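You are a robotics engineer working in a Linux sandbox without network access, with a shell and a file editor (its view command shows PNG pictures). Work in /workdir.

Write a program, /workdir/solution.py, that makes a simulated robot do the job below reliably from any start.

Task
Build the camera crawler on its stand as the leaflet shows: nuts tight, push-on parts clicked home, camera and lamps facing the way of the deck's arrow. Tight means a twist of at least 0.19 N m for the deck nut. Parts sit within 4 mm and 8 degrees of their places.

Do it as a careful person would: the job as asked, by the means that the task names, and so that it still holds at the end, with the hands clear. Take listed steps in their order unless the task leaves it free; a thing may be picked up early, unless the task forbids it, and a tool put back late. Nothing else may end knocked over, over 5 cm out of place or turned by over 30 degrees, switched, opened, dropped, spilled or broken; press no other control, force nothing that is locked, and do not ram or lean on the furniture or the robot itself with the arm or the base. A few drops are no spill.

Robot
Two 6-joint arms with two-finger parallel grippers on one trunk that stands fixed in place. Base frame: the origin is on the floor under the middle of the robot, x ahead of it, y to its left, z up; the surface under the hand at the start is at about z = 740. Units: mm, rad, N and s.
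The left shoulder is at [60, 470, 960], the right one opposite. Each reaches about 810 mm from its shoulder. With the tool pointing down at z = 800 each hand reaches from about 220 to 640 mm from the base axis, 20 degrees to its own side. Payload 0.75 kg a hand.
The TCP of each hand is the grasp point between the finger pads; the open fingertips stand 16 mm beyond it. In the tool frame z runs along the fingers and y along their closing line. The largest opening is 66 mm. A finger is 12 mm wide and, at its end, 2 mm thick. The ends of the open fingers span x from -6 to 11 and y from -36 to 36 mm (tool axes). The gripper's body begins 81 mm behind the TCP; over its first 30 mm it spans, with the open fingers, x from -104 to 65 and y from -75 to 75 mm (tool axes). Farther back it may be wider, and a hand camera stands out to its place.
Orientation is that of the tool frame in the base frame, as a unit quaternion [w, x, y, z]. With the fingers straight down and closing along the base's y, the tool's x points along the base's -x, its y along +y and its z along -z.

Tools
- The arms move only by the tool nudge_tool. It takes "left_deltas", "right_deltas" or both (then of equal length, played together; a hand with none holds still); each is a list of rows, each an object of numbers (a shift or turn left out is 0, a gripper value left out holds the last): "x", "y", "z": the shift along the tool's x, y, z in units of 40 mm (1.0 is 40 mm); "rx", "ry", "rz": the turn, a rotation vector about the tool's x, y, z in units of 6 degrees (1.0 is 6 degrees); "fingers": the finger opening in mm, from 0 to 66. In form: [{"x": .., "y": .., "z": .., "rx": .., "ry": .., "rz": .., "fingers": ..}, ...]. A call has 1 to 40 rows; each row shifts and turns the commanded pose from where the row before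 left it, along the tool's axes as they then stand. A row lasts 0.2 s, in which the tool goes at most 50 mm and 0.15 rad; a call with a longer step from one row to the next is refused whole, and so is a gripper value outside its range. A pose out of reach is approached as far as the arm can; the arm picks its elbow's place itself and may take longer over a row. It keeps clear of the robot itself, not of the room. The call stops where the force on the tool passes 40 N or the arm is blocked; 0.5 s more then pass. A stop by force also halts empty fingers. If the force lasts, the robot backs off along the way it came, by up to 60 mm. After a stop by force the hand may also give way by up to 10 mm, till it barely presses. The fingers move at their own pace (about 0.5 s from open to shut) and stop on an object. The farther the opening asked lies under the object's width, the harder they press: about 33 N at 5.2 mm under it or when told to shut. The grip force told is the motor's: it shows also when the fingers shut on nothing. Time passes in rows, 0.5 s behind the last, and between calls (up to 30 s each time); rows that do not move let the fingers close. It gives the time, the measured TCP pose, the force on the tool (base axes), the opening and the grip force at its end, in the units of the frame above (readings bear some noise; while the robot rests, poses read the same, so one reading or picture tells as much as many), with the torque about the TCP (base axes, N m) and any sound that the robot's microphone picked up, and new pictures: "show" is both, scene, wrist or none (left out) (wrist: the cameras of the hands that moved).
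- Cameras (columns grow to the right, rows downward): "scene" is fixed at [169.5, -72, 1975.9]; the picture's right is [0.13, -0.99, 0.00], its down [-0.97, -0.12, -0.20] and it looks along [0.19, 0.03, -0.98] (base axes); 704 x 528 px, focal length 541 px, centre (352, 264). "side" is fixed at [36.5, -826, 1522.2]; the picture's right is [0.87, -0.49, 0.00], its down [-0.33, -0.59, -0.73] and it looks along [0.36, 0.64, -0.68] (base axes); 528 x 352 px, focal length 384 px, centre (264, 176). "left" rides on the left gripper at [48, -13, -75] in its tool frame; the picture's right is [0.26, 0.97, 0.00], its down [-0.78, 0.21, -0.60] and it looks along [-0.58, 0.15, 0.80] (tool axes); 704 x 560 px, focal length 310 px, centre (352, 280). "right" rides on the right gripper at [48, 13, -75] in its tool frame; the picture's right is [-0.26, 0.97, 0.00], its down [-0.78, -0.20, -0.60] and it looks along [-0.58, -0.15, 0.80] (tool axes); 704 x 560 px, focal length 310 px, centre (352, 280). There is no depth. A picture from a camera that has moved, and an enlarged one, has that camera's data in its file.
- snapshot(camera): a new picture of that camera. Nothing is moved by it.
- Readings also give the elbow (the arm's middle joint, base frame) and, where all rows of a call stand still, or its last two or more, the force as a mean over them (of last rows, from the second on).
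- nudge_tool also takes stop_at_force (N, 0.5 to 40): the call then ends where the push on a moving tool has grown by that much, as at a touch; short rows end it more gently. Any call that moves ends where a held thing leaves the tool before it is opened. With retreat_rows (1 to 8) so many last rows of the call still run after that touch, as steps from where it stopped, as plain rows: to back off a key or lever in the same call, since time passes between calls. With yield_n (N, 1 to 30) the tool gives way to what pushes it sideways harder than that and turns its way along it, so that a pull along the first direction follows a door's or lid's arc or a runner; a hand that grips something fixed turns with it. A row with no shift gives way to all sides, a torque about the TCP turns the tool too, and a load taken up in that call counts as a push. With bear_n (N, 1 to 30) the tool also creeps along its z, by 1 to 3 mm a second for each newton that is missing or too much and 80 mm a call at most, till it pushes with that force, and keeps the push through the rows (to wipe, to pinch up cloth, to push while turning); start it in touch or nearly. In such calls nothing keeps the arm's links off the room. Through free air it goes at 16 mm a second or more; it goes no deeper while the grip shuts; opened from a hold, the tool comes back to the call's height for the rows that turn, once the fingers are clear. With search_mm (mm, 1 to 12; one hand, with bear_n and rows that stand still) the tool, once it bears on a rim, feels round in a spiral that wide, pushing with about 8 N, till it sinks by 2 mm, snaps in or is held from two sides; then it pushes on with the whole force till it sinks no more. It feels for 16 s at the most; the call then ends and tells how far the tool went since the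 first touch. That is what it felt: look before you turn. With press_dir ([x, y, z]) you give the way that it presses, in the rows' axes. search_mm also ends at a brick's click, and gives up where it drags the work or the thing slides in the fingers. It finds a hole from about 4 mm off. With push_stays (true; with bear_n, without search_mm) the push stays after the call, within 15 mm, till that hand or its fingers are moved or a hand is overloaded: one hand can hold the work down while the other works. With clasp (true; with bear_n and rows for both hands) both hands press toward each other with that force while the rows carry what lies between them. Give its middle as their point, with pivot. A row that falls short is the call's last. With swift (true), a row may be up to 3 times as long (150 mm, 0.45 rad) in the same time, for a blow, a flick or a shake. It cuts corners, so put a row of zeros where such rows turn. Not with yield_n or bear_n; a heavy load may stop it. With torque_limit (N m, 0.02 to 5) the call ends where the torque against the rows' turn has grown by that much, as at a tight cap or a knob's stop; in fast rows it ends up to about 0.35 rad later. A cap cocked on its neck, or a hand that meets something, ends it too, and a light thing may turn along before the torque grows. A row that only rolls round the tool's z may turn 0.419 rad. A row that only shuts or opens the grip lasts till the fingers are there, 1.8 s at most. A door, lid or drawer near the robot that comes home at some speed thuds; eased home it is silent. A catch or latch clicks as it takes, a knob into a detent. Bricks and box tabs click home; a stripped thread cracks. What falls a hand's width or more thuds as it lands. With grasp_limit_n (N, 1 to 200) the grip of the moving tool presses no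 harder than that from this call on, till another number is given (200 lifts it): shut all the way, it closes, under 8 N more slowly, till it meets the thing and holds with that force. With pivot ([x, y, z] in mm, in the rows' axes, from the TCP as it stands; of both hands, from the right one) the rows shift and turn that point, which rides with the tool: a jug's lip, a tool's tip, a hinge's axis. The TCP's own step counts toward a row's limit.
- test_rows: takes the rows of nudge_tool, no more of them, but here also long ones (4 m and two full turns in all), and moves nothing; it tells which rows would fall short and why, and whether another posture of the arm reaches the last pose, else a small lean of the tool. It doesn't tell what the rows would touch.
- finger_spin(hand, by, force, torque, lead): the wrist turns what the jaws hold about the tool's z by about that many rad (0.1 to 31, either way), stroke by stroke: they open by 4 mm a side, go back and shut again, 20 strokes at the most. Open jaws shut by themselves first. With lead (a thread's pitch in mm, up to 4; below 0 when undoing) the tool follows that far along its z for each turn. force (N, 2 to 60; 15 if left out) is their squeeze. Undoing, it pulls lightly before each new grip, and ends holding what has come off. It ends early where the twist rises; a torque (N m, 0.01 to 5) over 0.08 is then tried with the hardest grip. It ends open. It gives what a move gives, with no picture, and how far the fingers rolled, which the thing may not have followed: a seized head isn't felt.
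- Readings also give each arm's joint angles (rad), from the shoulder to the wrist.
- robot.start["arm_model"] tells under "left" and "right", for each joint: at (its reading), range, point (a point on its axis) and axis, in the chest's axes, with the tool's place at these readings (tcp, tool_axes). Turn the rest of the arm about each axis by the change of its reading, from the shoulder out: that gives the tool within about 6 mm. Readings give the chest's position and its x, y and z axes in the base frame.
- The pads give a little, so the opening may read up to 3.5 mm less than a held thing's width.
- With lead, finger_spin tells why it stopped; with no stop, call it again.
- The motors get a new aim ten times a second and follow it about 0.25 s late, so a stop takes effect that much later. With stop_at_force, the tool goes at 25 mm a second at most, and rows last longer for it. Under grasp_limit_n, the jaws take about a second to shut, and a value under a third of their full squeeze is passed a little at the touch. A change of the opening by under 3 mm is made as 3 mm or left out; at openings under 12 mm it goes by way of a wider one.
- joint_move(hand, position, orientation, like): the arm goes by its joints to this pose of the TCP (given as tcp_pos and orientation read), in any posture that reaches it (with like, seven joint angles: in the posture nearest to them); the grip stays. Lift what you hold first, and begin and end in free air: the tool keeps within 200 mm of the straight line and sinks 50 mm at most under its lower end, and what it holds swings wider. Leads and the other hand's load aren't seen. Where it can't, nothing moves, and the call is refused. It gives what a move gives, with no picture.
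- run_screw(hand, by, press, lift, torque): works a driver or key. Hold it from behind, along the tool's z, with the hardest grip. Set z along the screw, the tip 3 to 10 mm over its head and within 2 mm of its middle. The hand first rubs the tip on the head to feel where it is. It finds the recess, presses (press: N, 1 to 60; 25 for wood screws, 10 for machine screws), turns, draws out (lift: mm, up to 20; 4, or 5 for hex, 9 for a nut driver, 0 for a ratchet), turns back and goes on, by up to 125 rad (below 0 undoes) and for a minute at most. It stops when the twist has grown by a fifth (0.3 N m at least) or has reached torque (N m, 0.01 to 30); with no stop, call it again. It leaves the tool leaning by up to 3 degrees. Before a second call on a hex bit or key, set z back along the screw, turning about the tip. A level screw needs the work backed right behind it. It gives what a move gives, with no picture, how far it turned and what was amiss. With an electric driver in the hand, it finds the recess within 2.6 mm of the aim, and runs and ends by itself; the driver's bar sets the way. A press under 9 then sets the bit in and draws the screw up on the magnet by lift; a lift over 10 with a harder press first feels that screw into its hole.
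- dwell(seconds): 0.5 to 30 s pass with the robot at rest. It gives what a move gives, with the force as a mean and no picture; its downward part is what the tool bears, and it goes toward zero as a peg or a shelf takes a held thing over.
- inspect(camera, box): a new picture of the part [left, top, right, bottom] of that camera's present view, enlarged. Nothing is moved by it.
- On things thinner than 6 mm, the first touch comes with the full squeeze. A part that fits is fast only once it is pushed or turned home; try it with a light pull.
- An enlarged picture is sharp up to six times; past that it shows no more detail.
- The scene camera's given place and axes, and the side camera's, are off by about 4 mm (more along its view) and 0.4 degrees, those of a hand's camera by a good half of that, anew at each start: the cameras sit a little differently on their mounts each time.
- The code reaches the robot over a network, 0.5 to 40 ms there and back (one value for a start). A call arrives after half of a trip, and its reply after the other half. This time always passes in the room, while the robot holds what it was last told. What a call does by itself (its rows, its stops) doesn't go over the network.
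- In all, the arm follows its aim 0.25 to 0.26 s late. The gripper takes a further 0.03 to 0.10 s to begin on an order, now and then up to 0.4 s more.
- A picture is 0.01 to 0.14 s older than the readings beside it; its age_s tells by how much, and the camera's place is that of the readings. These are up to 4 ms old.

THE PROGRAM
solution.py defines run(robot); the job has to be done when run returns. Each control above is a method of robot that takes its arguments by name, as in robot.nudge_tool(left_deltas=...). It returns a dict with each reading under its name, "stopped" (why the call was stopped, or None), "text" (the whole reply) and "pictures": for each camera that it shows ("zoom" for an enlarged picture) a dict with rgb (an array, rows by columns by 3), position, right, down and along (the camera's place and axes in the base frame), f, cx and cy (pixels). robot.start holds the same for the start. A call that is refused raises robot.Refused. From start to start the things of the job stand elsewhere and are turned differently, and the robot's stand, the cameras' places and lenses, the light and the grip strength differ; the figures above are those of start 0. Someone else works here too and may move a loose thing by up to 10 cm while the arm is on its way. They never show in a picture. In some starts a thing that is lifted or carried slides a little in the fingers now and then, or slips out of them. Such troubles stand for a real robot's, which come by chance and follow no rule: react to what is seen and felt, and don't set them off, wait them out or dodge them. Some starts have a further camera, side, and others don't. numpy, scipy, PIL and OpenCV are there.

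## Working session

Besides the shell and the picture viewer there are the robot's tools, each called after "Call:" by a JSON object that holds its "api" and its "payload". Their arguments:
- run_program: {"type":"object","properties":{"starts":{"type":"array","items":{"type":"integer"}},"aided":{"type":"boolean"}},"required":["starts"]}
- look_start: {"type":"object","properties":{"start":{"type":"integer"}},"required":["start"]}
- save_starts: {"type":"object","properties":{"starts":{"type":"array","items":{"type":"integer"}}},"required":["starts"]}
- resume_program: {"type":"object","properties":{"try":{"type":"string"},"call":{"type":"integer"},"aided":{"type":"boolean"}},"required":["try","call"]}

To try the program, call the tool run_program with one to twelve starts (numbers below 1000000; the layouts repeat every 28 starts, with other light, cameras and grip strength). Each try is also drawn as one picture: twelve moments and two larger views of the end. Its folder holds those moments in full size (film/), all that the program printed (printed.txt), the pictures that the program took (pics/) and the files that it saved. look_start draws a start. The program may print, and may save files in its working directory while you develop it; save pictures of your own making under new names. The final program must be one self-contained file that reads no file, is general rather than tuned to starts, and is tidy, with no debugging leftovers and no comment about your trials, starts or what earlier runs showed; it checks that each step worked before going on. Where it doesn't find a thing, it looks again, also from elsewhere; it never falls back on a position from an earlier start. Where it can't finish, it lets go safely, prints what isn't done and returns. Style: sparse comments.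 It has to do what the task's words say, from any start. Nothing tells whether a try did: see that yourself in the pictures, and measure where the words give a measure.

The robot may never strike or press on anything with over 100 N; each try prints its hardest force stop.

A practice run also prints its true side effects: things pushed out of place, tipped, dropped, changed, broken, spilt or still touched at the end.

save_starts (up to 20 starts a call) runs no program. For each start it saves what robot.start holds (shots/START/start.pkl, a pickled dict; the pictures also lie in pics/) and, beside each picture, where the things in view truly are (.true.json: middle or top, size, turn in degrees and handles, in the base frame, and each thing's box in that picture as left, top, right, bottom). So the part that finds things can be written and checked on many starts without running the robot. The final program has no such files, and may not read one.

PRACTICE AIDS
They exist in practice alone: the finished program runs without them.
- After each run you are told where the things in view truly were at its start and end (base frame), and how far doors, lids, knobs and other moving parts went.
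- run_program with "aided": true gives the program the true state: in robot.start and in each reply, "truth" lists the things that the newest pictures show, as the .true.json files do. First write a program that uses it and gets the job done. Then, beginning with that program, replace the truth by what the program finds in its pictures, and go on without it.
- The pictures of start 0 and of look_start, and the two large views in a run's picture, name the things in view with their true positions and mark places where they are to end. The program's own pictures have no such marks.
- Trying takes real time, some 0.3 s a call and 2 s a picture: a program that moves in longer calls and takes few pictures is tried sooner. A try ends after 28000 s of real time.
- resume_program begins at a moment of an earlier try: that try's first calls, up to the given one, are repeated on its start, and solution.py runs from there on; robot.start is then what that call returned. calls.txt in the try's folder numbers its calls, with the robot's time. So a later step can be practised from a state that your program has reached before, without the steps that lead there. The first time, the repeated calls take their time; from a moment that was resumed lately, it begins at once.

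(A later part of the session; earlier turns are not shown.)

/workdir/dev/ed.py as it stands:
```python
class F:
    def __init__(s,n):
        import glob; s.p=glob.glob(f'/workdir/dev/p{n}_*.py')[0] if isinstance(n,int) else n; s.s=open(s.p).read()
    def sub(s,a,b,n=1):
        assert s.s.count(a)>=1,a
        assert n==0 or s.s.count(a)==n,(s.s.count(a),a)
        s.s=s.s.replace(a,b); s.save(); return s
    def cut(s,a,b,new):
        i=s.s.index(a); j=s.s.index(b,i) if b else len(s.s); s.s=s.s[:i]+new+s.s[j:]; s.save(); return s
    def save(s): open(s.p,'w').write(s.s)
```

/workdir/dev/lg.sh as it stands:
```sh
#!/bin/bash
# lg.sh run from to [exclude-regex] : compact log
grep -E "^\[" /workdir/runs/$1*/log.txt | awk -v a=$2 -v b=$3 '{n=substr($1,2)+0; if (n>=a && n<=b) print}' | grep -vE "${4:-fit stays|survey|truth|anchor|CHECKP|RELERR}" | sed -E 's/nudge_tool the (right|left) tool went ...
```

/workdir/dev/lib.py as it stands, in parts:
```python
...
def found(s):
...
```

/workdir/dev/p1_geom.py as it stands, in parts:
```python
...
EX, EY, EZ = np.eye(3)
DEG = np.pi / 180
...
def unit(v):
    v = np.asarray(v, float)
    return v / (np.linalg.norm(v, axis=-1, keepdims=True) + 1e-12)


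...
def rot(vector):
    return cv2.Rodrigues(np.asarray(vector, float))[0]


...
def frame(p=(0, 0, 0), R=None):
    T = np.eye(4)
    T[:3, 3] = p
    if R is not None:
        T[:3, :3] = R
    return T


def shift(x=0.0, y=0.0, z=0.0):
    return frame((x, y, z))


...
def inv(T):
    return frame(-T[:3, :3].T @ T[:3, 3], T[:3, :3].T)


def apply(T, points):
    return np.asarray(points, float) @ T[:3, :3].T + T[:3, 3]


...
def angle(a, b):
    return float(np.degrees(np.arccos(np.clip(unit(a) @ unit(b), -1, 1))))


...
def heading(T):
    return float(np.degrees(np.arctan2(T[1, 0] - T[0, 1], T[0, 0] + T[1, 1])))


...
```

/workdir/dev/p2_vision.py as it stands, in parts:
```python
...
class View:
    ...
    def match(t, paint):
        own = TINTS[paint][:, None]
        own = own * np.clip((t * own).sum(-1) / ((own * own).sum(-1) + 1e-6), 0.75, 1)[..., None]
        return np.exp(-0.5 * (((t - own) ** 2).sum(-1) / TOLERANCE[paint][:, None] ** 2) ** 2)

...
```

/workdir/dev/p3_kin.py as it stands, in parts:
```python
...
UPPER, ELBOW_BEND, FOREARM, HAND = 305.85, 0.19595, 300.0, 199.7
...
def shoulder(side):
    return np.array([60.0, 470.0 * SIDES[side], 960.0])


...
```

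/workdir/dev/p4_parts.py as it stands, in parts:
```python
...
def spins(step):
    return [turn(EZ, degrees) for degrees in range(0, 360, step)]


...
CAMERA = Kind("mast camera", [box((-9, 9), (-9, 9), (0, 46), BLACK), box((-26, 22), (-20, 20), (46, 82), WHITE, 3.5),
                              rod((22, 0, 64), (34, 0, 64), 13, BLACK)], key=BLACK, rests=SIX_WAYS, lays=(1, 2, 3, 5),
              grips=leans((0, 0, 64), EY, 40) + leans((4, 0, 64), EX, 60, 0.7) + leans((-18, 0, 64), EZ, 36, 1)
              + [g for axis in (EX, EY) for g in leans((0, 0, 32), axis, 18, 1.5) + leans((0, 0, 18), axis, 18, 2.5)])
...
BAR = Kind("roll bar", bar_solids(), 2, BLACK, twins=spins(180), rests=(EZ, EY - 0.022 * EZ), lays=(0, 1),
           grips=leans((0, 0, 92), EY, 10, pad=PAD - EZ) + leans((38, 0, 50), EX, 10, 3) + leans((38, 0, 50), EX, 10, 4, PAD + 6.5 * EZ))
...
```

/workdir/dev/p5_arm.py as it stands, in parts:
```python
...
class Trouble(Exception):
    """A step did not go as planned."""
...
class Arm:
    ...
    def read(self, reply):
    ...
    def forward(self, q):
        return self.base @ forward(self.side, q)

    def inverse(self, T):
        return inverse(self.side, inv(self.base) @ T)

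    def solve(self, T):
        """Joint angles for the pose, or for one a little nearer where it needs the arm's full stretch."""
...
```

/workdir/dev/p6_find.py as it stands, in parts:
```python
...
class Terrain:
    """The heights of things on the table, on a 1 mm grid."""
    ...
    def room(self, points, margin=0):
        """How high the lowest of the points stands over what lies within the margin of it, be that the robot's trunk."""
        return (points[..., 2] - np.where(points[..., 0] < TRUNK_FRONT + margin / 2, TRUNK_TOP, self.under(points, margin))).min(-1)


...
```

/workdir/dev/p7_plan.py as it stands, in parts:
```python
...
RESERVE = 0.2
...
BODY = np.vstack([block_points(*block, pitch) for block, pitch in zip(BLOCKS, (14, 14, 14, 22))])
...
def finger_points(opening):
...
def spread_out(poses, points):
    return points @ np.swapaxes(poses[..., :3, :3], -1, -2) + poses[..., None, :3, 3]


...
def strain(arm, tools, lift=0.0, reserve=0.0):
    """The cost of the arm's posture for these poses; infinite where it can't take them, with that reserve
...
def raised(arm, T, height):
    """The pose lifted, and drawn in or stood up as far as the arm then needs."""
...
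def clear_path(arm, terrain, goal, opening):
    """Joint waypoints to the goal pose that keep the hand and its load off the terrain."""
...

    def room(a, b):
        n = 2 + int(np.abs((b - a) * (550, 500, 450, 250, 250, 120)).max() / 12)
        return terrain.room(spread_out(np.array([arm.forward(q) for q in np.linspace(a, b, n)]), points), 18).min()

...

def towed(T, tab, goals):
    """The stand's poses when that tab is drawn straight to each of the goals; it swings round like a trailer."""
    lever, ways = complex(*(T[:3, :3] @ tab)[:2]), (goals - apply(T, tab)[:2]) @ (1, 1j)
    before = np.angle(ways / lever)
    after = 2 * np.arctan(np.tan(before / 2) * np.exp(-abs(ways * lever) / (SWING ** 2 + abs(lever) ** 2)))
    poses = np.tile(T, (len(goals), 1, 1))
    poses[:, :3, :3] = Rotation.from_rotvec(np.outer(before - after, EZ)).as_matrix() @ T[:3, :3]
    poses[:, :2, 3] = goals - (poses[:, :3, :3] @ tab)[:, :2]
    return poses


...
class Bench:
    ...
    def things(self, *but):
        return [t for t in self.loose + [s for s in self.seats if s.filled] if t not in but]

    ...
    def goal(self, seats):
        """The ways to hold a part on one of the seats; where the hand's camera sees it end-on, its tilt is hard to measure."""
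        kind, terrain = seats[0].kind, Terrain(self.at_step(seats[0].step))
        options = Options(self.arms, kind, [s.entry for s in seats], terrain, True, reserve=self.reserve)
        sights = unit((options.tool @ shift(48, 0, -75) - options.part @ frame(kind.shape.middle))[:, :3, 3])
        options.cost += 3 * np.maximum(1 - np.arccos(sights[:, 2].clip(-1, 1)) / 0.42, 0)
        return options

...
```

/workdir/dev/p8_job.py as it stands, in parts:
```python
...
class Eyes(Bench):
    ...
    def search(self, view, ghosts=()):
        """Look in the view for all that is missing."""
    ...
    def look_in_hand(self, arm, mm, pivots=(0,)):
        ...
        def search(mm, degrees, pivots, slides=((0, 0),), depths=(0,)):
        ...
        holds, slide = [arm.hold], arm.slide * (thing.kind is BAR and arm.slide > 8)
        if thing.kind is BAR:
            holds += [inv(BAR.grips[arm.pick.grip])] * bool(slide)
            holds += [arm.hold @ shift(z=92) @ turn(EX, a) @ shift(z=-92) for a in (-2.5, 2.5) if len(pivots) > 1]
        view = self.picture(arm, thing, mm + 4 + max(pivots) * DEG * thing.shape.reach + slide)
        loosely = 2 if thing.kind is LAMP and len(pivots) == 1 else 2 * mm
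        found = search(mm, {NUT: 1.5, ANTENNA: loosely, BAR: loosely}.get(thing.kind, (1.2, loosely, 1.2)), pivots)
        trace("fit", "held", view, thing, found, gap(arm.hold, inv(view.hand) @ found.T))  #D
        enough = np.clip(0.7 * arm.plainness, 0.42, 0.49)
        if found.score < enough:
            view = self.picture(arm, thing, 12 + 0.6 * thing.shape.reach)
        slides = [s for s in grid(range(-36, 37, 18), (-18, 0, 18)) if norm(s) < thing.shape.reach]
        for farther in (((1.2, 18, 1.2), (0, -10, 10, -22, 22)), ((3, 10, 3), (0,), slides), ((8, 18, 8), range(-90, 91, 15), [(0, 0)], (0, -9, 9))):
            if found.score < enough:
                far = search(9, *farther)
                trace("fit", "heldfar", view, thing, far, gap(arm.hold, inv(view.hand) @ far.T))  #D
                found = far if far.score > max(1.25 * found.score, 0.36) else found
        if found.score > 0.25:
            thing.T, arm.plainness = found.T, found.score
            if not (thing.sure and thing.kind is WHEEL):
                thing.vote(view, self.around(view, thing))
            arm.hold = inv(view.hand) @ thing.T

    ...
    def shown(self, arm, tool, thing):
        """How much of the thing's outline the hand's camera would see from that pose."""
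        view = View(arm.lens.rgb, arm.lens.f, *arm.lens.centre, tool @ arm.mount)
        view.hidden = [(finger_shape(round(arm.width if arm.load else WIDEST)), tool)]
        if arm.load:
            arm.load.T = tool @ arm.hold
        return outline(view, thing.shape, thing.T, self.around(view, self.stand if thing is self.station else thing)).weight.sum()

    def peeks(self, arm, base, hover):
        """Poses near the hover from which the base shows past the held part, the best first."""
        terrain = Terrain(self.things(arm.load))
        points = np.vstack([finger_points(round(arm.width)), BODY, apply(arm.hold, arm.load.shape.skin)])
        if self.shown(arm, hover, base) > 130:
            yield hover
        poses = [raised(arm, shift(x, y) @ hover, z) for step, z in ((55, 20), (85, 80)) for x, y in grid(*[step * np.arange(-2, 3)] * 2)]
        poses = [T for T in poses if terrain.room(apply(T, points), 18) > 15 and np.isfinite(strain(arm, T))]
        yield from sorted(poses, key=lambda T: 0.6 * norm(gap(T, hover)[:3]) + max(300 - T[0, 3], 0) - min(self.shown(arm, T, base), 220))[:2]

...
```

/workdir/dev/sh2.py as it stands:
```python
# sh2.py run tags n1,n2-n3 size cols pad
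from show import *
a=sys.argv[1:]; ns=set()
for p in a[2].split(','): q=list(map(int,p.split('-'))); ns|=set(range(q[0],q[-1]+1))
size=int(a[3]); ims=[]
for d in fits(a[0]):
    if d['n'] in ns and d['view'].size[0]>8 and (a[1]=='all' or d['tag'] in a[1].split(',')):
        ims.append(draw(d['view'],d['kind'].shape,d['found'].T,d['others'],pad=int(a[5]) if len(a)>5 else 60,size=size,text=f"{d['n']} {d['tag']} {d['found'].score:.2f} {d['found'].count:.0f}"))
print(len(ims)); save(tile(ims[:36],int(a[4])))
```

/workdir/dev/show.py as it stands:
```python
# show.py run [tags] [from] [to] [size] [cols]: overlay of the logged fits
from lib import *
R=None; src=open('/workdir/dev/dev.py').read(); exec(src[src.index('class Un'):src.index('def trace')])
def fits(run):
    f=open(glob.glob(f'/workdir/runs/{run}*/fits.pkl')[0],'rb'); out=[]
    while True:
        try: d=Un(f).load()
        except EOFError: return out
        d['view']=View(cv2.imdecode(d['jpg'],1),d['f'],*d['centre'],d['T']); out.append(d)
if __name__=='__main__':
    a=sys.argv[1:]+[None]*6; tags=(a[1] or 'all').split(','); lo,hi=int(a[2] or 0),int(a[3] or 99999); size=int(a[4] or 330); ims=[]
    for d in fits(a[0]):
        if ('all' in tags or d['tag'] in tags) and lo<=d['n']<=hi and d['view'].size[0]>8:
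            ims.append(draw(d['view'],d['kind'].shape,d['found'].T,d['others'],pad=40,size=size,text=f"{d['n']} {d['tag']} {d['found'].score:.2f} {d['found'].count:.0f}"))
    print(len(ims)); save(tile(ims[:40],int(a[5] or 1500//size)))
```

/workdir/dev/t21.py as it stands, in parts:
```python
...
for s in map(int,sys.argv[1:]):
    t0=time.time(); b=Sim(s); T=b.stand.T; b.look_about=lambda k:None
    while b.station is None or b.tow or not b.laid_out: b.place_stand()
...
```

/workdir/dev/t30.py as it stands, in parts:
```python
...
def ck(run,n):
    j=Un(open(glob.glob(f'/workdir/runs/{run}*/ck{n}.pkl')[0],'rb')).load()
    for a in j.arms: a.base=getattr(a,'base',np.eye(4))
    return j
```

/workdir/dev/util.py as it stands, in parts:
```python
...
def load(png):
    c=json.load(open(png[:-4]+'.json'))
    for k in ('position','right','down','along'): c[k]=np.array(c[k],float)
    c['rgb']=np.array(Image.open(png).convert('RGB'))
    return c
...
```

```bash
cd /workdir/dev && cat t30.py | head; cat > t72.py <<'E'
from t30 import *
b=ck('062_start2041',1530); arm=next(a for a in b.arms if a.load); seat,twin=b.hover
goal=lambda h: seat.T@shift(z=h)@twin@inv(arm.hold)
ter=Terrain(b.things(arm.load)); pts=apply(arm.hold,arm.load.shape.skin)
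G=raised(arm,goal(seat.depth+10),25); print('goal',G[:3,3],goal(seat.depth+35)[:3,3],'bend',(arm.inverse(G)-arm.offsets)[2]-ELBOW_BEND, 'tilt', angle(G[:3,2],-EZ))
arm.joints=arm.inverse(shift(87,-114,35)@G)-arm.offsets
path=[arm.q]+clear_path(arm,ter,G,0)
for a,c in zip(path,path[1:]):
    print('leg')
    for q in np.linspace(a,c,7):
        T=arm.forward(q); print((T@arm.hold)[:3,3].round(),[round(float(ter.room(apply(T,pts),m))) for m in (0,3,6,10,18)])
E
python3 t72.py
```

```text
from lib import *
R=None; src=open('/workdir/dev/dev.py').read(); exec(src[src.index('class Un'):src.index('def trace')])
np.set_printoptions(precision=2, suppress=True, linewidth=200)
def ck(run,n):
    j=Un(open(glob.glob(f'/workdir/runs/{run}*/ck{n}.pkl')[0],'rb')).load()
    for a in j.arms: a.base=getattr(a,'base',np.eye(4))
    return j
goal [357.94  63.3  975.82] [359.89  66.79 975.82] bend 0.3124517737341577 tilt 45.06069447861166
leg
[454. -52. 915.] [69, 68, 68, 68, 68]
[455. -51. 923.] [77, 76, 76, 76, 76]
[455. -51. 932.] [85, 85, 85, 85, 85]
[455. -51. 940.] [93, 93, 93, 93, 93]
[455. -51. 948.] [101, 101, 101, 101, 101]
[455. -51. 956.] [110, 109, 109, 109, 109]
[454. -52. 964.] [118, 117, 117, 117, 117]
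leg
[454. -52. 964.] [118, 117, 117, 117, 117]
[441. -35. 965.] [118, 47, 43, 39, 35]
[425. -19. 966.] [36, 36, 35, 35, 35]
[409.  -4. 967.] [51, 51, 38, 36, 36]
[391.  10. 966.] [50, 50, 50, 50, 36]
[372.  23. 965.] [50, 50, 50, 50, 50]
[352.  34. 964.] [48, 48, 48, 48, 48]
leg
[352.  34. 964.] [48, 48, 48, 48, 48]
[355.  40. 951.] [35, 35, 35, 35, 35]
[358.  45. 937.] [21, 21, 21, 21, 21]
[360.  50. 923.] [7, 7, 7, 7, 7]
[363.  54. 909.] [75, 75, -7, -7, -7]
[365.  58. 894.] [50, 50, 50, -21, -21]
[367.  62. 880.] [37, 35, 35, 35, -36]
```

```bash
cd /workdir/dev && cp p7_plan.py p7_plan.062 && cp p8_job.py p8_job.062 && python3 - <<'E'
from ed import *
F(7).cut("    def room(a, b):\n        n = 2 + int(np.abs((b - a) * (550","def towed(T, tab, goals):",'''    def room(a, b, margin=18):
        n = 2 + int(np.abs((b - a) * (550, 500, 450, 250, 250, 120)).max() / min(margin, 12))
        return terrain.room(spread_out(np.array([arm.forward(q) for q in np.linspace(a, b, n)]), points), margin).min()

    def above(T, q, level):
        """Joint angles at that level over the pose; off to a side where the arm would else be drawn in past something tall."""
        def leeway(up):
            return -np.inf if np.isnan(up).any() else sum(min(room(q, up, margin), 8) for margin in (6, 12))

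        height = level - T[2, 3]
        if height < 8:
            return q
        up = arm.inverse(raised(arm, T, height))
        if np.isnan(up).any() or np.allclose(arm.forward(up), shift(z=height) @ T, atol=0.01) or leeway(up) > leeway(q) - 2:
            return up
        sides = [d * S[:3, 0] for d in (50, 100) for S in spins(45)]
        return max([up] + [arm.inverse(raised(arm, frame(side) @ T, height)) for side in sides], key=lambda up: np.floor(leeway(up) / 4))

    ends, best = ((arm.pose, arm.q), (goal, arm.solve(goal))), (-np.inf, None)
    for level in (0, 830, 870, 910, 950, 1000, 1060, 1130):
        ups = [above(T, q, level) for T, q in ends]
        if not np.isnan(ups).any():
            path = [up for up, (_, q) in zip(ups, ends) if up is not q] + [ends[1][1]]
            best = max(best, (room(*ups), path), key=lambda b: b[0])
            if best[0] > 22:
                break
    if best[0] < -5:
        raise Trouble("there is no clear path")
    return best[1]


''')
F(8).sub("if self.shown(arm, hover, base) > 130:","if self.shown(arm, hover, base) > 130 and terrain.room(apply(hover, points), 6) > 3:")
E
sed -n '/^def clear_path/,/^def towed/p' p7_plan.py | tail -8; time python3 t72.py; grep -n "def spins" -A3 p1_geom.py
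```

```text
            if best[0] > 22:
                break
    if best[0] < -5:
        raise Trouble("there is no clear path")
    return best[1]


def towed(T, tab, goals):
goal [357.94  63.3  975.82] [359.89  66.79 975.82] bend 0.3124517737341577 tilt 45.06069447861166
leg
[454. -52. 915.] [69, 68, 68, 68, 68]
[455. -51. 923.] [77, 76, 76, 76, 76]
[455. -51. 932.] [85, 85, 85, 85, 85]
[455. -51. 940.] [93, 93, 93, 93, 93]
[455. -51. 948.] [101, 101, 101, 101, 101]
[455. -51. 956.] [110, 109, 109, 109, 109]
[454. -52. 964.] [118, 117, 117, 117, 117]
leg
[454. -52. 964.] [118, 117, 117, 117, 117]
[443. -35. 966.] [127, 118, 47, 40, 36]
[430. -20. 966.] [38, 37, 36, 36, 35]
[415.  -5. 967.] [51, 51, 38, 36, 36]
[399.   8. 966.] [50, 50, 50, 50, 36]
[382.  21. 966.] [50, 50, 50, 50, 50]
[364.  32. 964.] [53, 53, 48, 48, 48]
leg
[364.  32. 964.] [53, 53, 48, 48, 48]
[365.  38. 951.] [42, 40, 35, 35, 35]
[366.  43. 937.] [37, 29, 21, 21, 21]
[367.  49. 923.] [89, 89, 7, 7, 7]
[367.  53. 909.] [75, 65, 64, -7, -7]
[367.  58. 894.] [49, 49, 49, -21, -21]
[367.  62. 880.] [37, 35, 35, 35, -36]
real	0m1.066s
user	0m1.313s
sys	0m0.083s
```

```bash
cd /workdir/dev && python3 - <<'E'
from ed import *
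F(7).cut("    def room(a, b, margin=18):","    ends, best = ((arm.pose","""    def sweep(a, b, n):
        return spread_out(np.array([arm.forward(q) for q in np.linspace(a, b, n)]), points)

    def room(a, b):
        return terrain.room(sweep(a, b, 2 + int(np.abs((b - a) * (550, 500, 450, 250, 250, 120)).max() / 12)), 18).min()

    def brushes(a, b):
        passing = sweep(a, b, 14)
        return sum((terrain.room(passing, margin) < 3).sum() for margin in (3, 6, 9, 12, 18))

    def above(T, q, level):
        \"\"\"Joint angles at that level over the pose; off to a side where the arm would else be drawn in past something tall.\"\"\"
        height = level - T[2, 3]
        if height < 8:
            return q
        up = arm.inverse(raised(arm, T, height))
        if np.isnan(up).any() or np.allclose(arm.forward(up), shift(z=height) @ T, atol=0.01) or not brushes(q, up):
            return up
        ups = [up] + [arm.inverse(raised(arm, frame(d * S[:3, 0]) @ T, height)) for d in (60, 130) for S in spins(45)]
        return min((up for up in ups if not np.isnan(up).any()), key=lambda up: brushes(q, up))

""")
E
time python3 t72.py
```

```text
goal [357.94  63.3  975.82] [359.89  66.79 975.82] bend 0.3124517737341577 tilt 45.06069447861166
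leg
[454. -52. 915.] [69, 68, 68, 68, 68]
[455. -51. 923.] [77, 76, 76, 76, 76]
[455. -51. 932.] [85, 85, 85, 85, 85]
[455. -51. 940.] [93, 93, 93, 93, 93]
[455. -51. 948.] [101, 101, 101, 101, 101]
[455. -51. 956.] [110, 109, 109, 109, 109]
[454. -52. 964.] [118, 117, 117, 117, 117]
leg
[454. -52. 964.] [118, 117, 117, 117, 117]
[443. -35. 966.] [127, 118, 47, 41, 36]
[431. -20. 967.] [38, 37, 36, 36, 36]
[417.  -5. 967.] [51, 51, 38, 36, 36]
[401.   9. 967.] [51, 51, 51, 51, 37]
[385.  21. 966.] [50, 50, 50, 50, 50]
[367.  32. 964.] [53, 53, 53, 48, 48]
leg
[367.  32. 964.] [53, 53, 53, 48, 48]
[368.  38. 951.] [41, 40, 40, 35, 35]
[368.  44. 937.] [34, 29, 27, 21, 21]
[368.  49. 923.] [89, 89, 18, 7, 7]
[368.  54. 909.] [75, 65, 64, -7, -7]
[368.  58. 894.] [49, 49, 49, -21, -21]
[367.  62. 880.] [37, 35, 35, 35, -36]
real	0m1.124s
user	0m1.355s
sys	0m0.083s
```

```bash
cd /workdir/dev && cat >> t72.py <<'E'
q=arm.solve(G); P=np.vstack([finger_points(10)[::3], BODY, pts[::3]])
print('mast',[ (s.middle, s.shape.reach) for s in b.seats if s.kind is CAMERA], heading(seat.T))
for d in (0,60,130):
  for S in spins(45):
    up=arm.inverse(raised(arm,frame(d*S[:3,0])@G,84))
    ps=spread_out(np.array([arm.forward(x) for x in np.linspace(q,up,14)]),P)
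    print(d,(d*S[:2,0]).round(),(arm.forward(up)@arm.hold)[:3,3].round(),[int((ter.room(ps,m)<3).sum()) for m in (3,6,9,12,18)])
    if not d: break
E
python3 t72.py | tail -18
```

```text
mast [(array([359.14,  26.87, 874.82]), 54.59853477887479)] 171.03573363415765
0 [0. 0.] [352.  34. 964.] [0, 2, 4, 5, 6]
60 [60.  0.] [398.  19. 964.] [1, 3, 3, 4, 6]
60 [42. 42.] [367.  32. 964.] [0, 0, 2, 5, 6]
60 [ 0. 60.] [328.  44. 964.] [2, 3, 4, 5, 6]
60 [-42.  42.] [299.  46. 964.] [1, 4, 4, 5, 6]
60 [-60.   0.] [301.  48. 964.] [1, 3, 4, 5, 6]
60 [-42. -42.] [325.  20. 964.] [3, 4, 5, 5, 6]
60 [ -0. -60.] [367.   2. 964.] [0, 2, 3, 5, 6]
60 [ 42. -42.] [408.  17. 964.] [2, 3, 4, 4, 6]
130 [130.   0.] [447.  -0. 964.] [3, 4, 4, 5, 7]
130 [92. 92.] [381.  29. 964.] [0, 1, 2, 4, 6]
130 [  0. 130.] [302.  46. 964.] [1, 3, 4, 5, 6]
130 [-92.  92.] [243.  55. 964.] [0, 2, 5, 5, 6]
130 [-130.    0.] [235.  55. 964.] [0, 2, 5, 5, 6]
130 [-92. -92.] [275. -30. 964.] [3, 4, 4, 4, 5]
130 [  -0. -130.] [367. -68. 964.] [3, 3, 3, 4, 6]
130 [ 92. -92.] [459. -30. 964.] [4, 4, 5, 5, 6]
```

```bash
cd /workdir/dev && python3 - <<'E'
from ed import *
F(7).sub("over the pose; off to a side where the arm would else be drawn in past something tall.","over the pose; leaning where the hand would else be drawn in past something tall.")
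F(7).sub("""        ups = [up] + [arm.inverse(raised(arm, frame(d * S[:3, 0]) @ T, height)) for d in (60, 130) for S in spins(45)]
""","""        foot = min(apply(T, points), key=lambda point: point[2])
        axis = unit(np.cross(foot - shoulder(arm.side), EZ))
        ups = [up] + [arm.inverse(raised(arm, frame(foot, rot(axis * a * DEG)) @ frame(-foot) @ T, height)) for a in (6, 12, 18)]
""")
E
python3 t72.py | head -26
```

```text
goal [357.94  63.3  975.82] [359.89  66.79 975.82] bend 0.3124517737341577 tilt 45.06069447861166
leg
[454. -52. 915.] [69, 68, 68, 68, 68]
[455. -51. 923.] [77, 76, 76, 76, 76]
[455. -51. 932.] [85, 85, 85, 85, 85]
[455. -51. 940.] [93, 93, 93, 93, 93]
[455. -51. 948.] [101, 101, 101, 101, 101]
[455. -51. 956.] [110, 109, 109, 109, 109]
[454. -52. 964.] [118, 117, 117, 117, 117]
leg
[454. -52. 964.] [118, 117, 117, 117, 117]
[443. -32. 962.] [113, 43, 39, 34, 31]
[430. -13. 961.] [43, 31, 29, 28, 27]
[416.   7. 960.] [40, 40, 40, 40, 27]
[401.  26. 959.] [38, 38, 38, 38, 38]
[385.  45. 958.] [36, 36, 36, 36, 36]
[368.  63. 958.] [103, 92, 84, 58, 36]
leg
[368.  63. 958.] [103, 92, 84, 58, 36]
[370.  65. 947.] [107, 97, 88, 74, 26]
[372.  66. 935.] [96, 84, 84, 80, 21]
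[372.  66. 922.] [84, 73, 73, 73, 16]
[371.  66. 908.] [72, 62, 60, 60, -6]
[370.  64. 894.] [59, 50, 48, 48, -23]
[367.  62. 880.] [37, 35, 35, 35, -36]
mast [(array([359.14,  26.87, 874.82]), 54.59853477887479)] 171.03573363415765
```

```bash
cd /workdir/dev && grep -E "^\[14(3[5-9]|4[0-9]|50)\]" ../runs/062_start2040/log.txt | grep -v CHECKP | cut -c1-330 | sed -E 's/ +/ /g' | tail -12; echo; bash lg.sh 062_start2043 1228 1300 "stays|survey|truth|anchor|CHECKP|RELERR" 140 | head -40; python3 sh2.py 062_start2043 held,heldfar 1238-1256 330 4 60
```

```text
[1435] fit base deck 0.44 203 [-0. 0.4 -0.1 -0. 0. 0.1] at [417.1 110.8 829.7] 
[1440] fit held roll bar 0.45 78 [-1.2 0.9 0.6 -0.4 -0.9 0.3] at [445.8 82.9 848.2] 
[1441] fit heldfar roll bar 0.42 75 [-2.8 0.5 1.2 -0.2 -1.9 -0. ] at [446.6 83.8 846.9] 
[1441] fit heldfar roll bar 0.42 75 [-2.8 0.5 1.2 -0.3 -1.9 0. ] at [446.6 83.8 847. ] 
[1441] fit heldfar roll bar 0.41 75 [-2.7 0.4 0.8 -0.2 -1.8 -0.2] at [446.5 83.6 847.3] 
[1442] fit base deck 0.20 18 [-0.2 0.2 -0. 0. 0. -0. ] at [416.9 111. 829.8] 
[1445] say hover roll bar [-0.7 -1.5 7.8 -0.4 0.5 0. ] F [ 6.3 9.4 -1.2] w 8.60 t 2597
[1446] say down roll bar [ 0.6 0.5 15.4 0.5 0.2 -0.5] F [-5.4 -7. -0.4] w 8.60 t 2599
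[1447] fit held roll bar 0.45 76 [ 0.3 0.2 1.4 0.1 -0.3 -0. ] at [446.8 84.1 847.5] 
[1449] TEXT nudge_tool right hand out of reach, approached as far as the arm can: row 1 (row 1: the arm is stretched; short by 6.0 mm and 0.017 rad)
[1449] TROUBLE the right arm was stopped: out of reach @ ['advance', 'fit_next', 'insert', '<genexpr>', 'peck', 'reach', 'trim', 'follow', 'send'] 

[1228] held roll bar 0.78 67 [1.2 1.6 -1. -0.9 -0.7 0.6] at [522. -305.6 806.5] 
[1230] held roll bar 0.75 65 [0.1 -0. -0.2 0. 0.3 -0.1] at [413.9 -42.8 907.2] 
[1231] base deck 0.51 273 [-0.5 -0.4 -0.2 0. -0. -0.1] at [385.5 81.5 829.6] 
[1236] held roll bar 0.49 65 [0.1 0.1 -0.1 0. -0.1 0.1] at [424. 69.8 851.6] 
[1237] heldfar roll bar 0.47 65 [0.2 0.1 0.4 -0. -0.2 0.2] at [424. 70.1 851.1] 
[1237] heldfar roll bar 0.46 65 [0.2 0.2 0.4 -0.1 -0.3 0.2] at [423.9 70.1 851.1] 
[1237] heldfar roll bar 0.46 66 [0.3 0.4 0.5 -0.1 -0.4 0.5] at [423.7 70.1 851.] 
[1238] base deck 0.55 9 [0.1 0.2 -0.1 -0. 0. 0.3] at [385.6 81.7 829.7] 
[1241] hover roll bar [0.1 0.2 15.9 0.4 -0.1 0.1] w8.50
[1242] down roll bar [0. -0.1 6.2 0.4 -0.1 0.1] w8.50
[1243] down roll bar [0.1 -0.4 0.1 0.4 -0.2 -0.1] w8.50
[1244] held roll bar 0.37 65 [-1. 0.1 0.5 -0.1 -0.7 -0.] at [424.1 70.6 834.] 
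[1245] heldfar roll bar 0.33 68 [-1.2 0.1 0.9 -0.1 -0.8 -0.1] at [423.8 70.8 833.9] 
[1245] heldfar roll bar 0.40 55 [7.4 -7.9 17.7 4.1 -3.2 -0.8] at [432. 69.3 815.2] 
[1245] heldfar roll bar 0.47 65 [45.6 -4.8 -86.2 3.7 59. -0.8] at [403.4 -10.9 886.1] 
[1245] seen roll bar [-20.3 -80.5 52.1 -57.1 13.5 -2.3] w8.50
[1249] held roll bar 0.38 39 [0. -0.4 -7.1 1.5 3.2 -0.3] at [466. 28.8 923.9] 
[1250] heldfar roll bar 0.57 55 [-3.9 -0.1 -26.2 0.2 13.9 -0.1] at [461.8 11.3 931.7] 
[1250] TROUBLE the roll bar is not held as it was meant to be 
[1252] held roll bar 0.46 60 [-48.8 9.1 121.3 -4.4 -72.1 3.7] at [490. 140.7 984.6] 
[1254] held roll bar 0.47 55 [5.6 -6.6 -11.4 3.3 0.2 -1.6] at [513.8 -316.8 793.2] 
[1256] lower 8 [2. -2.5 5. -0.1 -0.6 -0.6] (array([1.7, 0.7, 0.2]), 'right', array([0.38, 0.35, 1.9 , -0.45, 0.43, 0.73]), array([523., -310
[1257] lower 8 [1.5 -0.4 4.5 0.4 -0.5 -0.] (array([-1.8, -0.8, 0.9]), 'right', array([0.38, 0.36, 1.9 , -0.42, 0.42, 0.7]), array([523., -30
[1258] lower 8 [1.4 -0.2 4.4 0.2 -0.5 -0.2] (array([-3.7, -2.1, 3.5]), 'right', array([0.39, 0.36, 1.9 , -0.43, 0.42, 0.72]), array([522., -
[1259] lower 8 [1.8 1. 4.3 0.1 -0.6 0.1] (array([0.7, -0.4, 4.1]), 'right', array([0.39, 0.36, 1.9 , -0.43, 0.42, 0.71]), array([523., -306.
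[1259] TROUBLE the hand met something 
[1261] held roll bar 0.52 64 [1.2 6.6 5.9 -3.3 2.5 2.5] at [522.4 -301.3 780.6] 
[1263] held roll bar 0.64 72 [0.2 -0.5 -1.3 -0. 0.2 -0.6] at [527.3 11.8 750.2] 
[1285] base deck 0.52 354 [0.7 -0.4 -0.4 -0. -0. 0.5] at [386.2 81.1 829.4] 
[1286] seated deck 0.52 369 [0. -0. -0.1 0. -0. 0.]
[1289] look roll bar 0.80 53 [-1.3 -1.5 -0.2 -0.2 0.3 1.2] at [536.7 10.5 739.8] 
[1299] pinch 8.50 10 [0.3 -0.1 1.4 0.4 0.1 -0.]
8
```

View /workdir/pics/m.png

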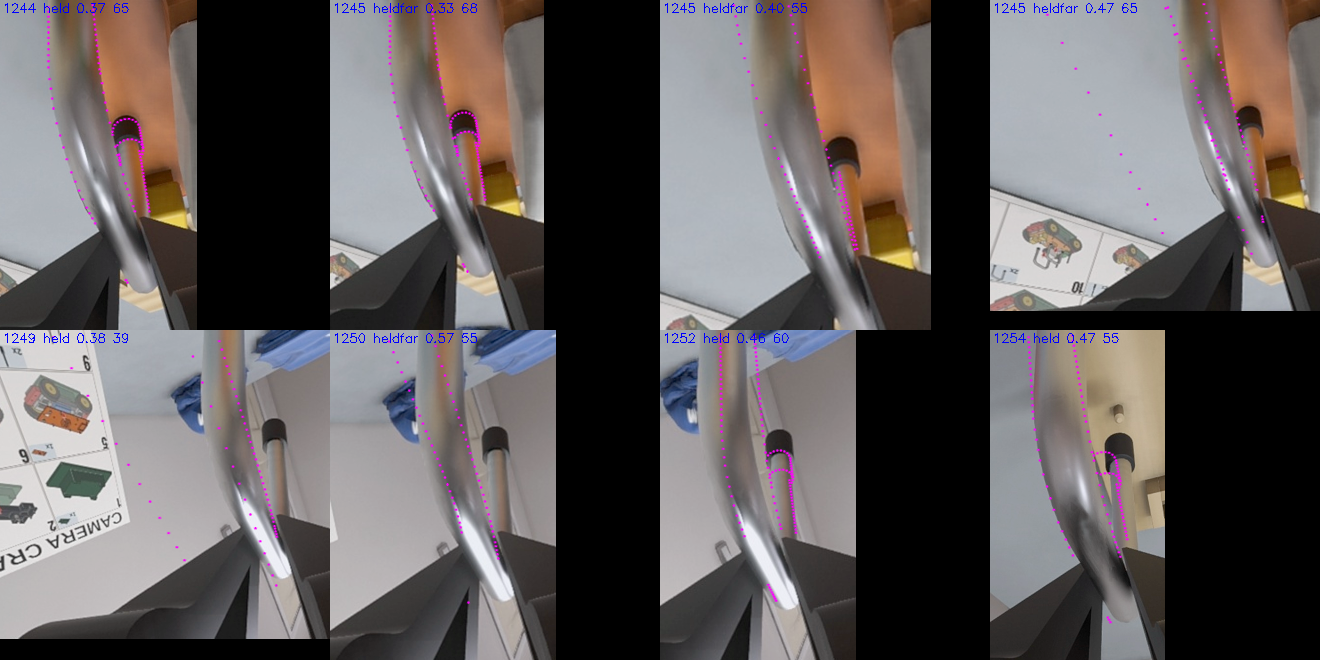

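```bash
cd /workdir/dev && cat > t73.py <<'E'
import glob,re
for d in sorted(glob.glob('/workdir/runs/0[3-6]*_start*')):
    if d.split('/')[-1]<'037': continue
    try: L=[l for l in open(d+'/log.txt') if re.search(r'fit held(far)? roll bar',l)]
    except OSError: continue
    near=None
    for l in L:
        m=re.match(r'\[(\d+)\] fit (\w+) roll bar ([\d.]+) (\d+) \[([^\]]*)\]',l); n,t,s,c,g=m.groups(); s=float(s); g=[float(x) for x in g.split()]
        if t=='held': near=s; cur=s; c0=c
        elif s>max(1.25*cur,0.36):
            print(d[-13:],n,f'near {near} {c0} -> far {s} {c}',[round(x) for x in g]); cur=s
E
python3 t73.py
```

```text
045_start1027 1185 near 0.45 52 -> far 0.66 16 [-32, -18, -31, 7, -26, 9]
045_start1027 1233 near 0.19 41 -> far 0.55 26 [-20, 0, -4, 1, -13, -2]
045_start1027 1239 near 0.39 29 -> far 0.75 13 [3, -1, 12, 1, 6, 0]
045_start1027 1257 near 0.29 30 -> far 0.46 30 [-15, 0, -21, 0, -12, 0]
045_start1027 1274 near 0.41 20 -> far 0.54 29 [13, 1, 18, 0, 7, -1]
045_start1027 1293 near 0.24 37 -> far 0.52 31 [6, 1, 5, 0, 4, 0]
045_start1027 1309 near 0.36 29 -> far 0.54 38 [22, 1, 13, 0, 15, -1]
045_start1028 1482 near 0.43 64 -> far 0.59 52 [-2, -7, -1, 4, -1, 2]
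050_start1024 1780 near 0.56 52 -> far 0.71 55 [-41, -11, 19, 4, -2, 3]
050_start1034 1500 near 0.37 98 -> far 0.5 82 [-20, -3, 8, 2, -14, 0]
050_start1034 1546 near 0.59 36 -> far 0.76 28 [-21, -10, 3, 3, -10, 4]
062_start2041 1404 near 0.4 25 -> far 0.55 38 [34, -1, 28, 0, 34, 0]
062_start2041 1456 near 0.36 30 -> far 0.54 38 [31, 0, 26, 0, 32, 0]
062_start2043 1245 near 0.37 65 -> far 0.47 65 [46, -5, -86, 4, 59, -1]
062_start2043 1250 near 0.38 39 -> far 0.57 55 [-4, 0, -26, 0, 14, 0]
```

```bash
cd /workdir/dev && cat p3_kin.py | head -30; cat > t74.py <<'E'
from t30 import *
import re
for d in sorted(glob.glob('/workdir/runs/0[56][2-9]_start20*')):
    run=d.split('/')[-1]
    if not os.path.exists(d+'/log.txt'): continue
    L=open(d+'/log.txt').read().split('\n'); out=[]; last=-99
    for l in L:
        m=re.match(r'\[(\d+)\] say hover roll bar',l)
        if m:
            n=int(m[1])
            if n-last>22:
                try: b=ck(run,n)
                except Exception as e: continue
                arm=next(a for a in b.arms if a.load); seat,twin=b.hover
                G=seat.T@shift(z=seat.depth+3.5)@twin@inv(arm.hold)
                out.append(f'{arm.side[0]} bend {(arm.inverse(G)-arm.offsets)[2]-ELBOW_BEND:.2f}/{arm.aim[2]-ELBOW_BEND:.2f} tilt {angle(G[:3,2],-EZ):.0f} n0')
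            if out: k=out[-1].rsplit('n',1); out[-1]=k[0]+'n'+str(int(k[1])+1)
            last=n
    print(run[-4:],' | '.join(out))
E
python3 t74.py
```

```text
# ---------------------------------------------------------------- kinematics

SIDES = {"left": 1, "right": -1}
UPPER, ELBOW_BEND, FOREARM, HAND = 305.85, 0.19595, 300.0, 199.7
LOWEST = np.array([-3.05, -1.81, 0.035, -3.05, -1.83, -3.05])
HIGHEST = np.array([3.05, 1.22, 3.1, 3.05, 2.15, 3.05])


def shoulder(side):
    return np.array([60.0, 470.0 * SIDES[side], 960.0])


def chain(side, q):
    """The tool's pose and each joint's point and axis; all joints count as the right arm's do."""
    R1 = rot(EZ * q[0])
    elbow = shoulder(side) + R1 @ rot(EY * (q[1] + ELBOW_BEND))[:, 2] * UPPER
    R3 = R1 @ rot(EY * (q[1] + q[2]))
    wrist = elbow + R3[:, 2] * FOREARM
    R5 = R3 @ rot(EZ * q[3]) @ rot(EY * q[4])
    points = np.array([shoulder(side), shoulder(side), elbow, wrist, wrist, wrist])
    axes = np.array([EZ, R1[:, 1], R1[:, 1], R3[:, 2], R5[:, 1], R5[:, 2]])
    return frame(wrist + R5[:, 2] * HAND, R5 @ rot(EZ * q[5])), points, axes


def forward(side, q):
    return chain(side, q)[0]


2016 r bend 0.99/0.99 tilt 1 n2 | r bend 0.51/0.55 tilt 1 n2
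2017 r bend 1.16/1.16 tilt 1 n1 | r bend 0.66/0.65 tilt 1 n1
2018 r bend 0.64/0.62 tilt 18 n1 | r bend 0.61/0.61 tilt 45 n1
2019 r bend 0.70/0.71 tilt 0 n1 | r bend 0.38/0.31 tilt 60 n2
2020 r bend 0.79/0.79 tilt 14 n1 | r bend 0.85/0.82 tilt 14 n2
2021 r bend 0.74/0.77 tilt 14 n1 | r bend 0.75/0.74 tilt 15 n1
2022 r bend 0.95/0.92 tilt 0 n1 | r bend 0.67/0.64 tilt 15 n2
2023 r bend 0.97/0.96 tilt 0 n1 | r bend 0.75/0.73 tilt 15 n1
2024 r bend 0.78/0.75 tilt 30 n2 | r bend 0.70/0.70 tilt 45 n1
2025 r bend 0.59/0.62 tilt 29 n1 | r bend 0.63/0.66 tilt 30 n1
2026 r bend 0.40/0.33 tilt 15 n1 | r bend 0.67/0.68 tilt 30 n1
2027 
2028 r bend 0.98/0.97 tilt 1 n1 | r bend 0.34/0.34 tilt 43 n5
2034 r bend 0.70/0.72 tilt 30 n6 | r bend 0.53/0.55 tilt 61 n3
2027 
2027 
2027 
2029 r bend 1.08/1.06 tilt 1 n1 | r bend 0.54/0.53 tilt 0 n3
2030 l bend 1.41/1.39 tilt 0 n1 | l bend 1.32/1.31 tilt 0 n1
2031 r bend 0.69/0.70 tilt 14 n1 | r bend 0.53/0.53 tilt 15 n2
2032 r bend 0.99/0.97 tilt 1 n32
2033 
2035 r bend 0.42/0.47 tilt 15 n2 | r bend 0.47/0.47 tilt 61 n4
2036 
2033 
2033 
2037 r bend 0.54/0.53 tilt 45 n5 | r bend 0.59/0.61 tilt 41 n2
2038 r bend 1.13/1.14 tilt 15 n1 | r bend 0.52/0.53 tilt 15 n3
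2039 r bend 0.54/0.54 tilt 45 n7 | l bend 1.37/1.36 tilt 45 n3
2040 r bend 0.11/0.12 tilt 28 n1 | r bend 0.19/0.09 tilt 29 n1 | r bend 0.66/0.65 tilt 44 n2
2041 r bend 0.77/0.74 tilt 14 n1 | r bend 0.38/0.30 tilt 45 n3 | l bend 1.50/1.49 tilt 60 n2
2042 
2043 r bend 0.81/0.78 tilt 29 n1 | r bend 0.59/0.56 tilt 30 n1 | r bend 0.57/0.53 tilt 30 n1
```

```bash
cd /workdir/dev && python3 - <<'E'
from ed import *
F(7).sub('''        """The ways to hold a part on one of the seats; where the hand's camera sees it end-on, its tilt is hard to measure."""''',
'''        """The ways to hold a part on one of the seats; dearer where the camera sees it end-on, or the arm has no play left."""''')
F(7).sub("""        options.cost += 3 * np.maximum(1 - np.arccos(sights[:, 2].clip(-1, 1)) / 0.42, 0)
""","""        cramped = np.isinf([strain(arm, options.tool, 30, RESERVE / 2) for arm in self.arms])
        options.cost += 3 * np.maximum(1 - np.arccos(sights[:, 2].clip(-1, 1)) / 0.42, 0) + 5 * np.choose(options.arm, cramped)
""")
F(8).sub("        enough = np.clip(0.7 * arm.plainness, 0.42, 0.49)\n","        enough, least = (0.33, 0.5) if thing.kind is BAR else (np.clip(0.7 * arm.plainness, 0.42, 0.49), 0.36)\n")
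F(8).sub("found = far if far.score > max(1.25 * found.score, 0.36) else found","found = far if far.score > max(1.25 * found.score, least) else found")
E
grep -n "plainness" p*.py; sed -i 's/b.look_about=lambda k:None/b.look_about=lambda k:None; b.look_at_seat=lambda *a:None/' t21.py; cp /tmp/planA.txt /tmp/planA.old; cp /tmp/planB.txt /tmp/planB.old; (timeout 500 python3 t21.py 24 3 > /tmp/planA.txt 2>&1 & timeout 500 python3 t21.py 25 12 > /tmp/planB.txt 2>&1; wait); cut -c1-480 /tmp/planA.txt /tmp/planB.txt; grep -hE "^(24|3|12):" /tmp/plan?.old | cut -c1-480
```

```text
p5_arm.py:50:        self.load = self.hold = self.pick = self.plainness = self.snapped = None
p8_job.py:287:        enough, least = (0.33, 0.5) if thing.kind is BAR else (np.clip(0.7 * arm.plainness, 0.42, 0.49), 0.36)
p8_job.py:297:            thing.T, arm.plainness = found.T, found.score
p8_job.py:493:        arm.load, arm.pick, arm.hold, arm.plainness = thing, pick, squared @ hold, 0.7
# snags [np.int64(0)]
24: [504. 157.] -1 -> [430. 102.] 26 (62s) decL0/0* wheL49/50* decL45/45* > | chaL3/0 wheR15/15 wheL11/15 wheR30/30 wheL45/45 batL0/0 bumR15/15 bumR45/45* bumL45/45 decL0/0 decL0/0 decL0/0 recL30/30 masR17/0* masL45/45 lamL45/45 lamR0/0* lamL45/45* lamL0/0 antR15/15 antR30/30 rolR45/45 rolR60/60 | 26 legs 62+25s
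# snags [np.int64(0)]
3: [527.  38.] 59 -> [333.  30.] 113 (61s) lamL15/15* lamL45/45* decR15/15* wheL4/4* > | chaL7/0 wheR0/0 wheR0/0 wheL11/15 wheR15/15 batL0/0 bumR0/0 bumR45/45* bumL45/45 decL1/0 decR1/0 decR15/15 recL19/15 masR45/45 lamL0/0 lamR15/15* lamR45/45 antR0/0 antR15/15 rolR15/15 rolR30/30 | 25 legs 61+18s
rss MB 466
# snags [np.int64(0)]
25: [524. 137.] 23 -> [364.  39.] -176 (48s) lamR0/0* lamR0/0* decL0/0* > | chaL8/0 wheR0/0 wheR15/15 wheR39/30 wheL39/30 batL0/0 bumR0/0 bumR30/30 decL1/0 decL0/0 MISSING deck nut recL0/0 masR45/45 lamR30/60 lamR45/45 antR15/15 antL30/30 rolR15/15 rolR45/45 | 21 legs 48+16s
# snags [np.int64(0)]
12: [520.  40.] -6 -> [358.  12.] -154 (54s) decL0/0* bumL0/0* antL30/30* > | chaL1/0 wheR0/0 wheR0/0 wheR30/30 wheR30/30 batL0/0 bumL0/0 bumR30/30 decL0/0 decR0/0 decL0/0 recL15/15 masR33/45 lamR30/60 lamR45/45 antL0/0 antR30/30 rolR0/0 rolR15/15 | 22 legs 54+13s
rss MB 430
12: [520.  40.] -6 -> [358.  12.] -154 (47s) decL0/0* bumL0/0* antL30/30* > | chaL1/0 wheR0/0 wheR0/0 wheR30/30 wheR30/30 batL0/0 bumL0/0 bumR30/30 decL0/0 decR0/0 decL0/0 recL15/15 masR33/45 lamR30/60 lamR45/45 antL0/0 antR30/30 rolR0/0 rolR15/15 | 22 legs 47+12s
24: [504. 157.] -1 -> [430. 102.] 26 (59s) decL0/0* wheL49/50* decL45/45* > | chaL3/0 wheR15/15 wheL11/15 wheR30/30 wheL45/45 batL0/0 bumR15/15 bumR45/45* bumL45/45 decL0/0 decL0/0 decL0/0 recL30/30 masR17/0* masL45/45 lamL45/45 lamR0/0* lamL45/45* lamL0/0 antR15/15 antR30/30 rolR30/30 rolR60/60 | 26 legs 59+24s
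3: [527.  38.] 59 -> [333.  30.] 113 (62s) lamL15/15* lamL45/45* decR15/15* wheL4/4* > | chaL7/0 wheR0/0 wheR0/0 wheL11/15 wheR15/15 batL0/0 bumR0/0 bumR45/45* bumL45/45 decL1/0 decR1/0 decR15/15 recL19/15 masR45/45 lamL0/0 lamR15/15* lamR45/45 antR0/0 antR15/15 rolR15/15 rolR30/30 | 25 legs 62+17s
```

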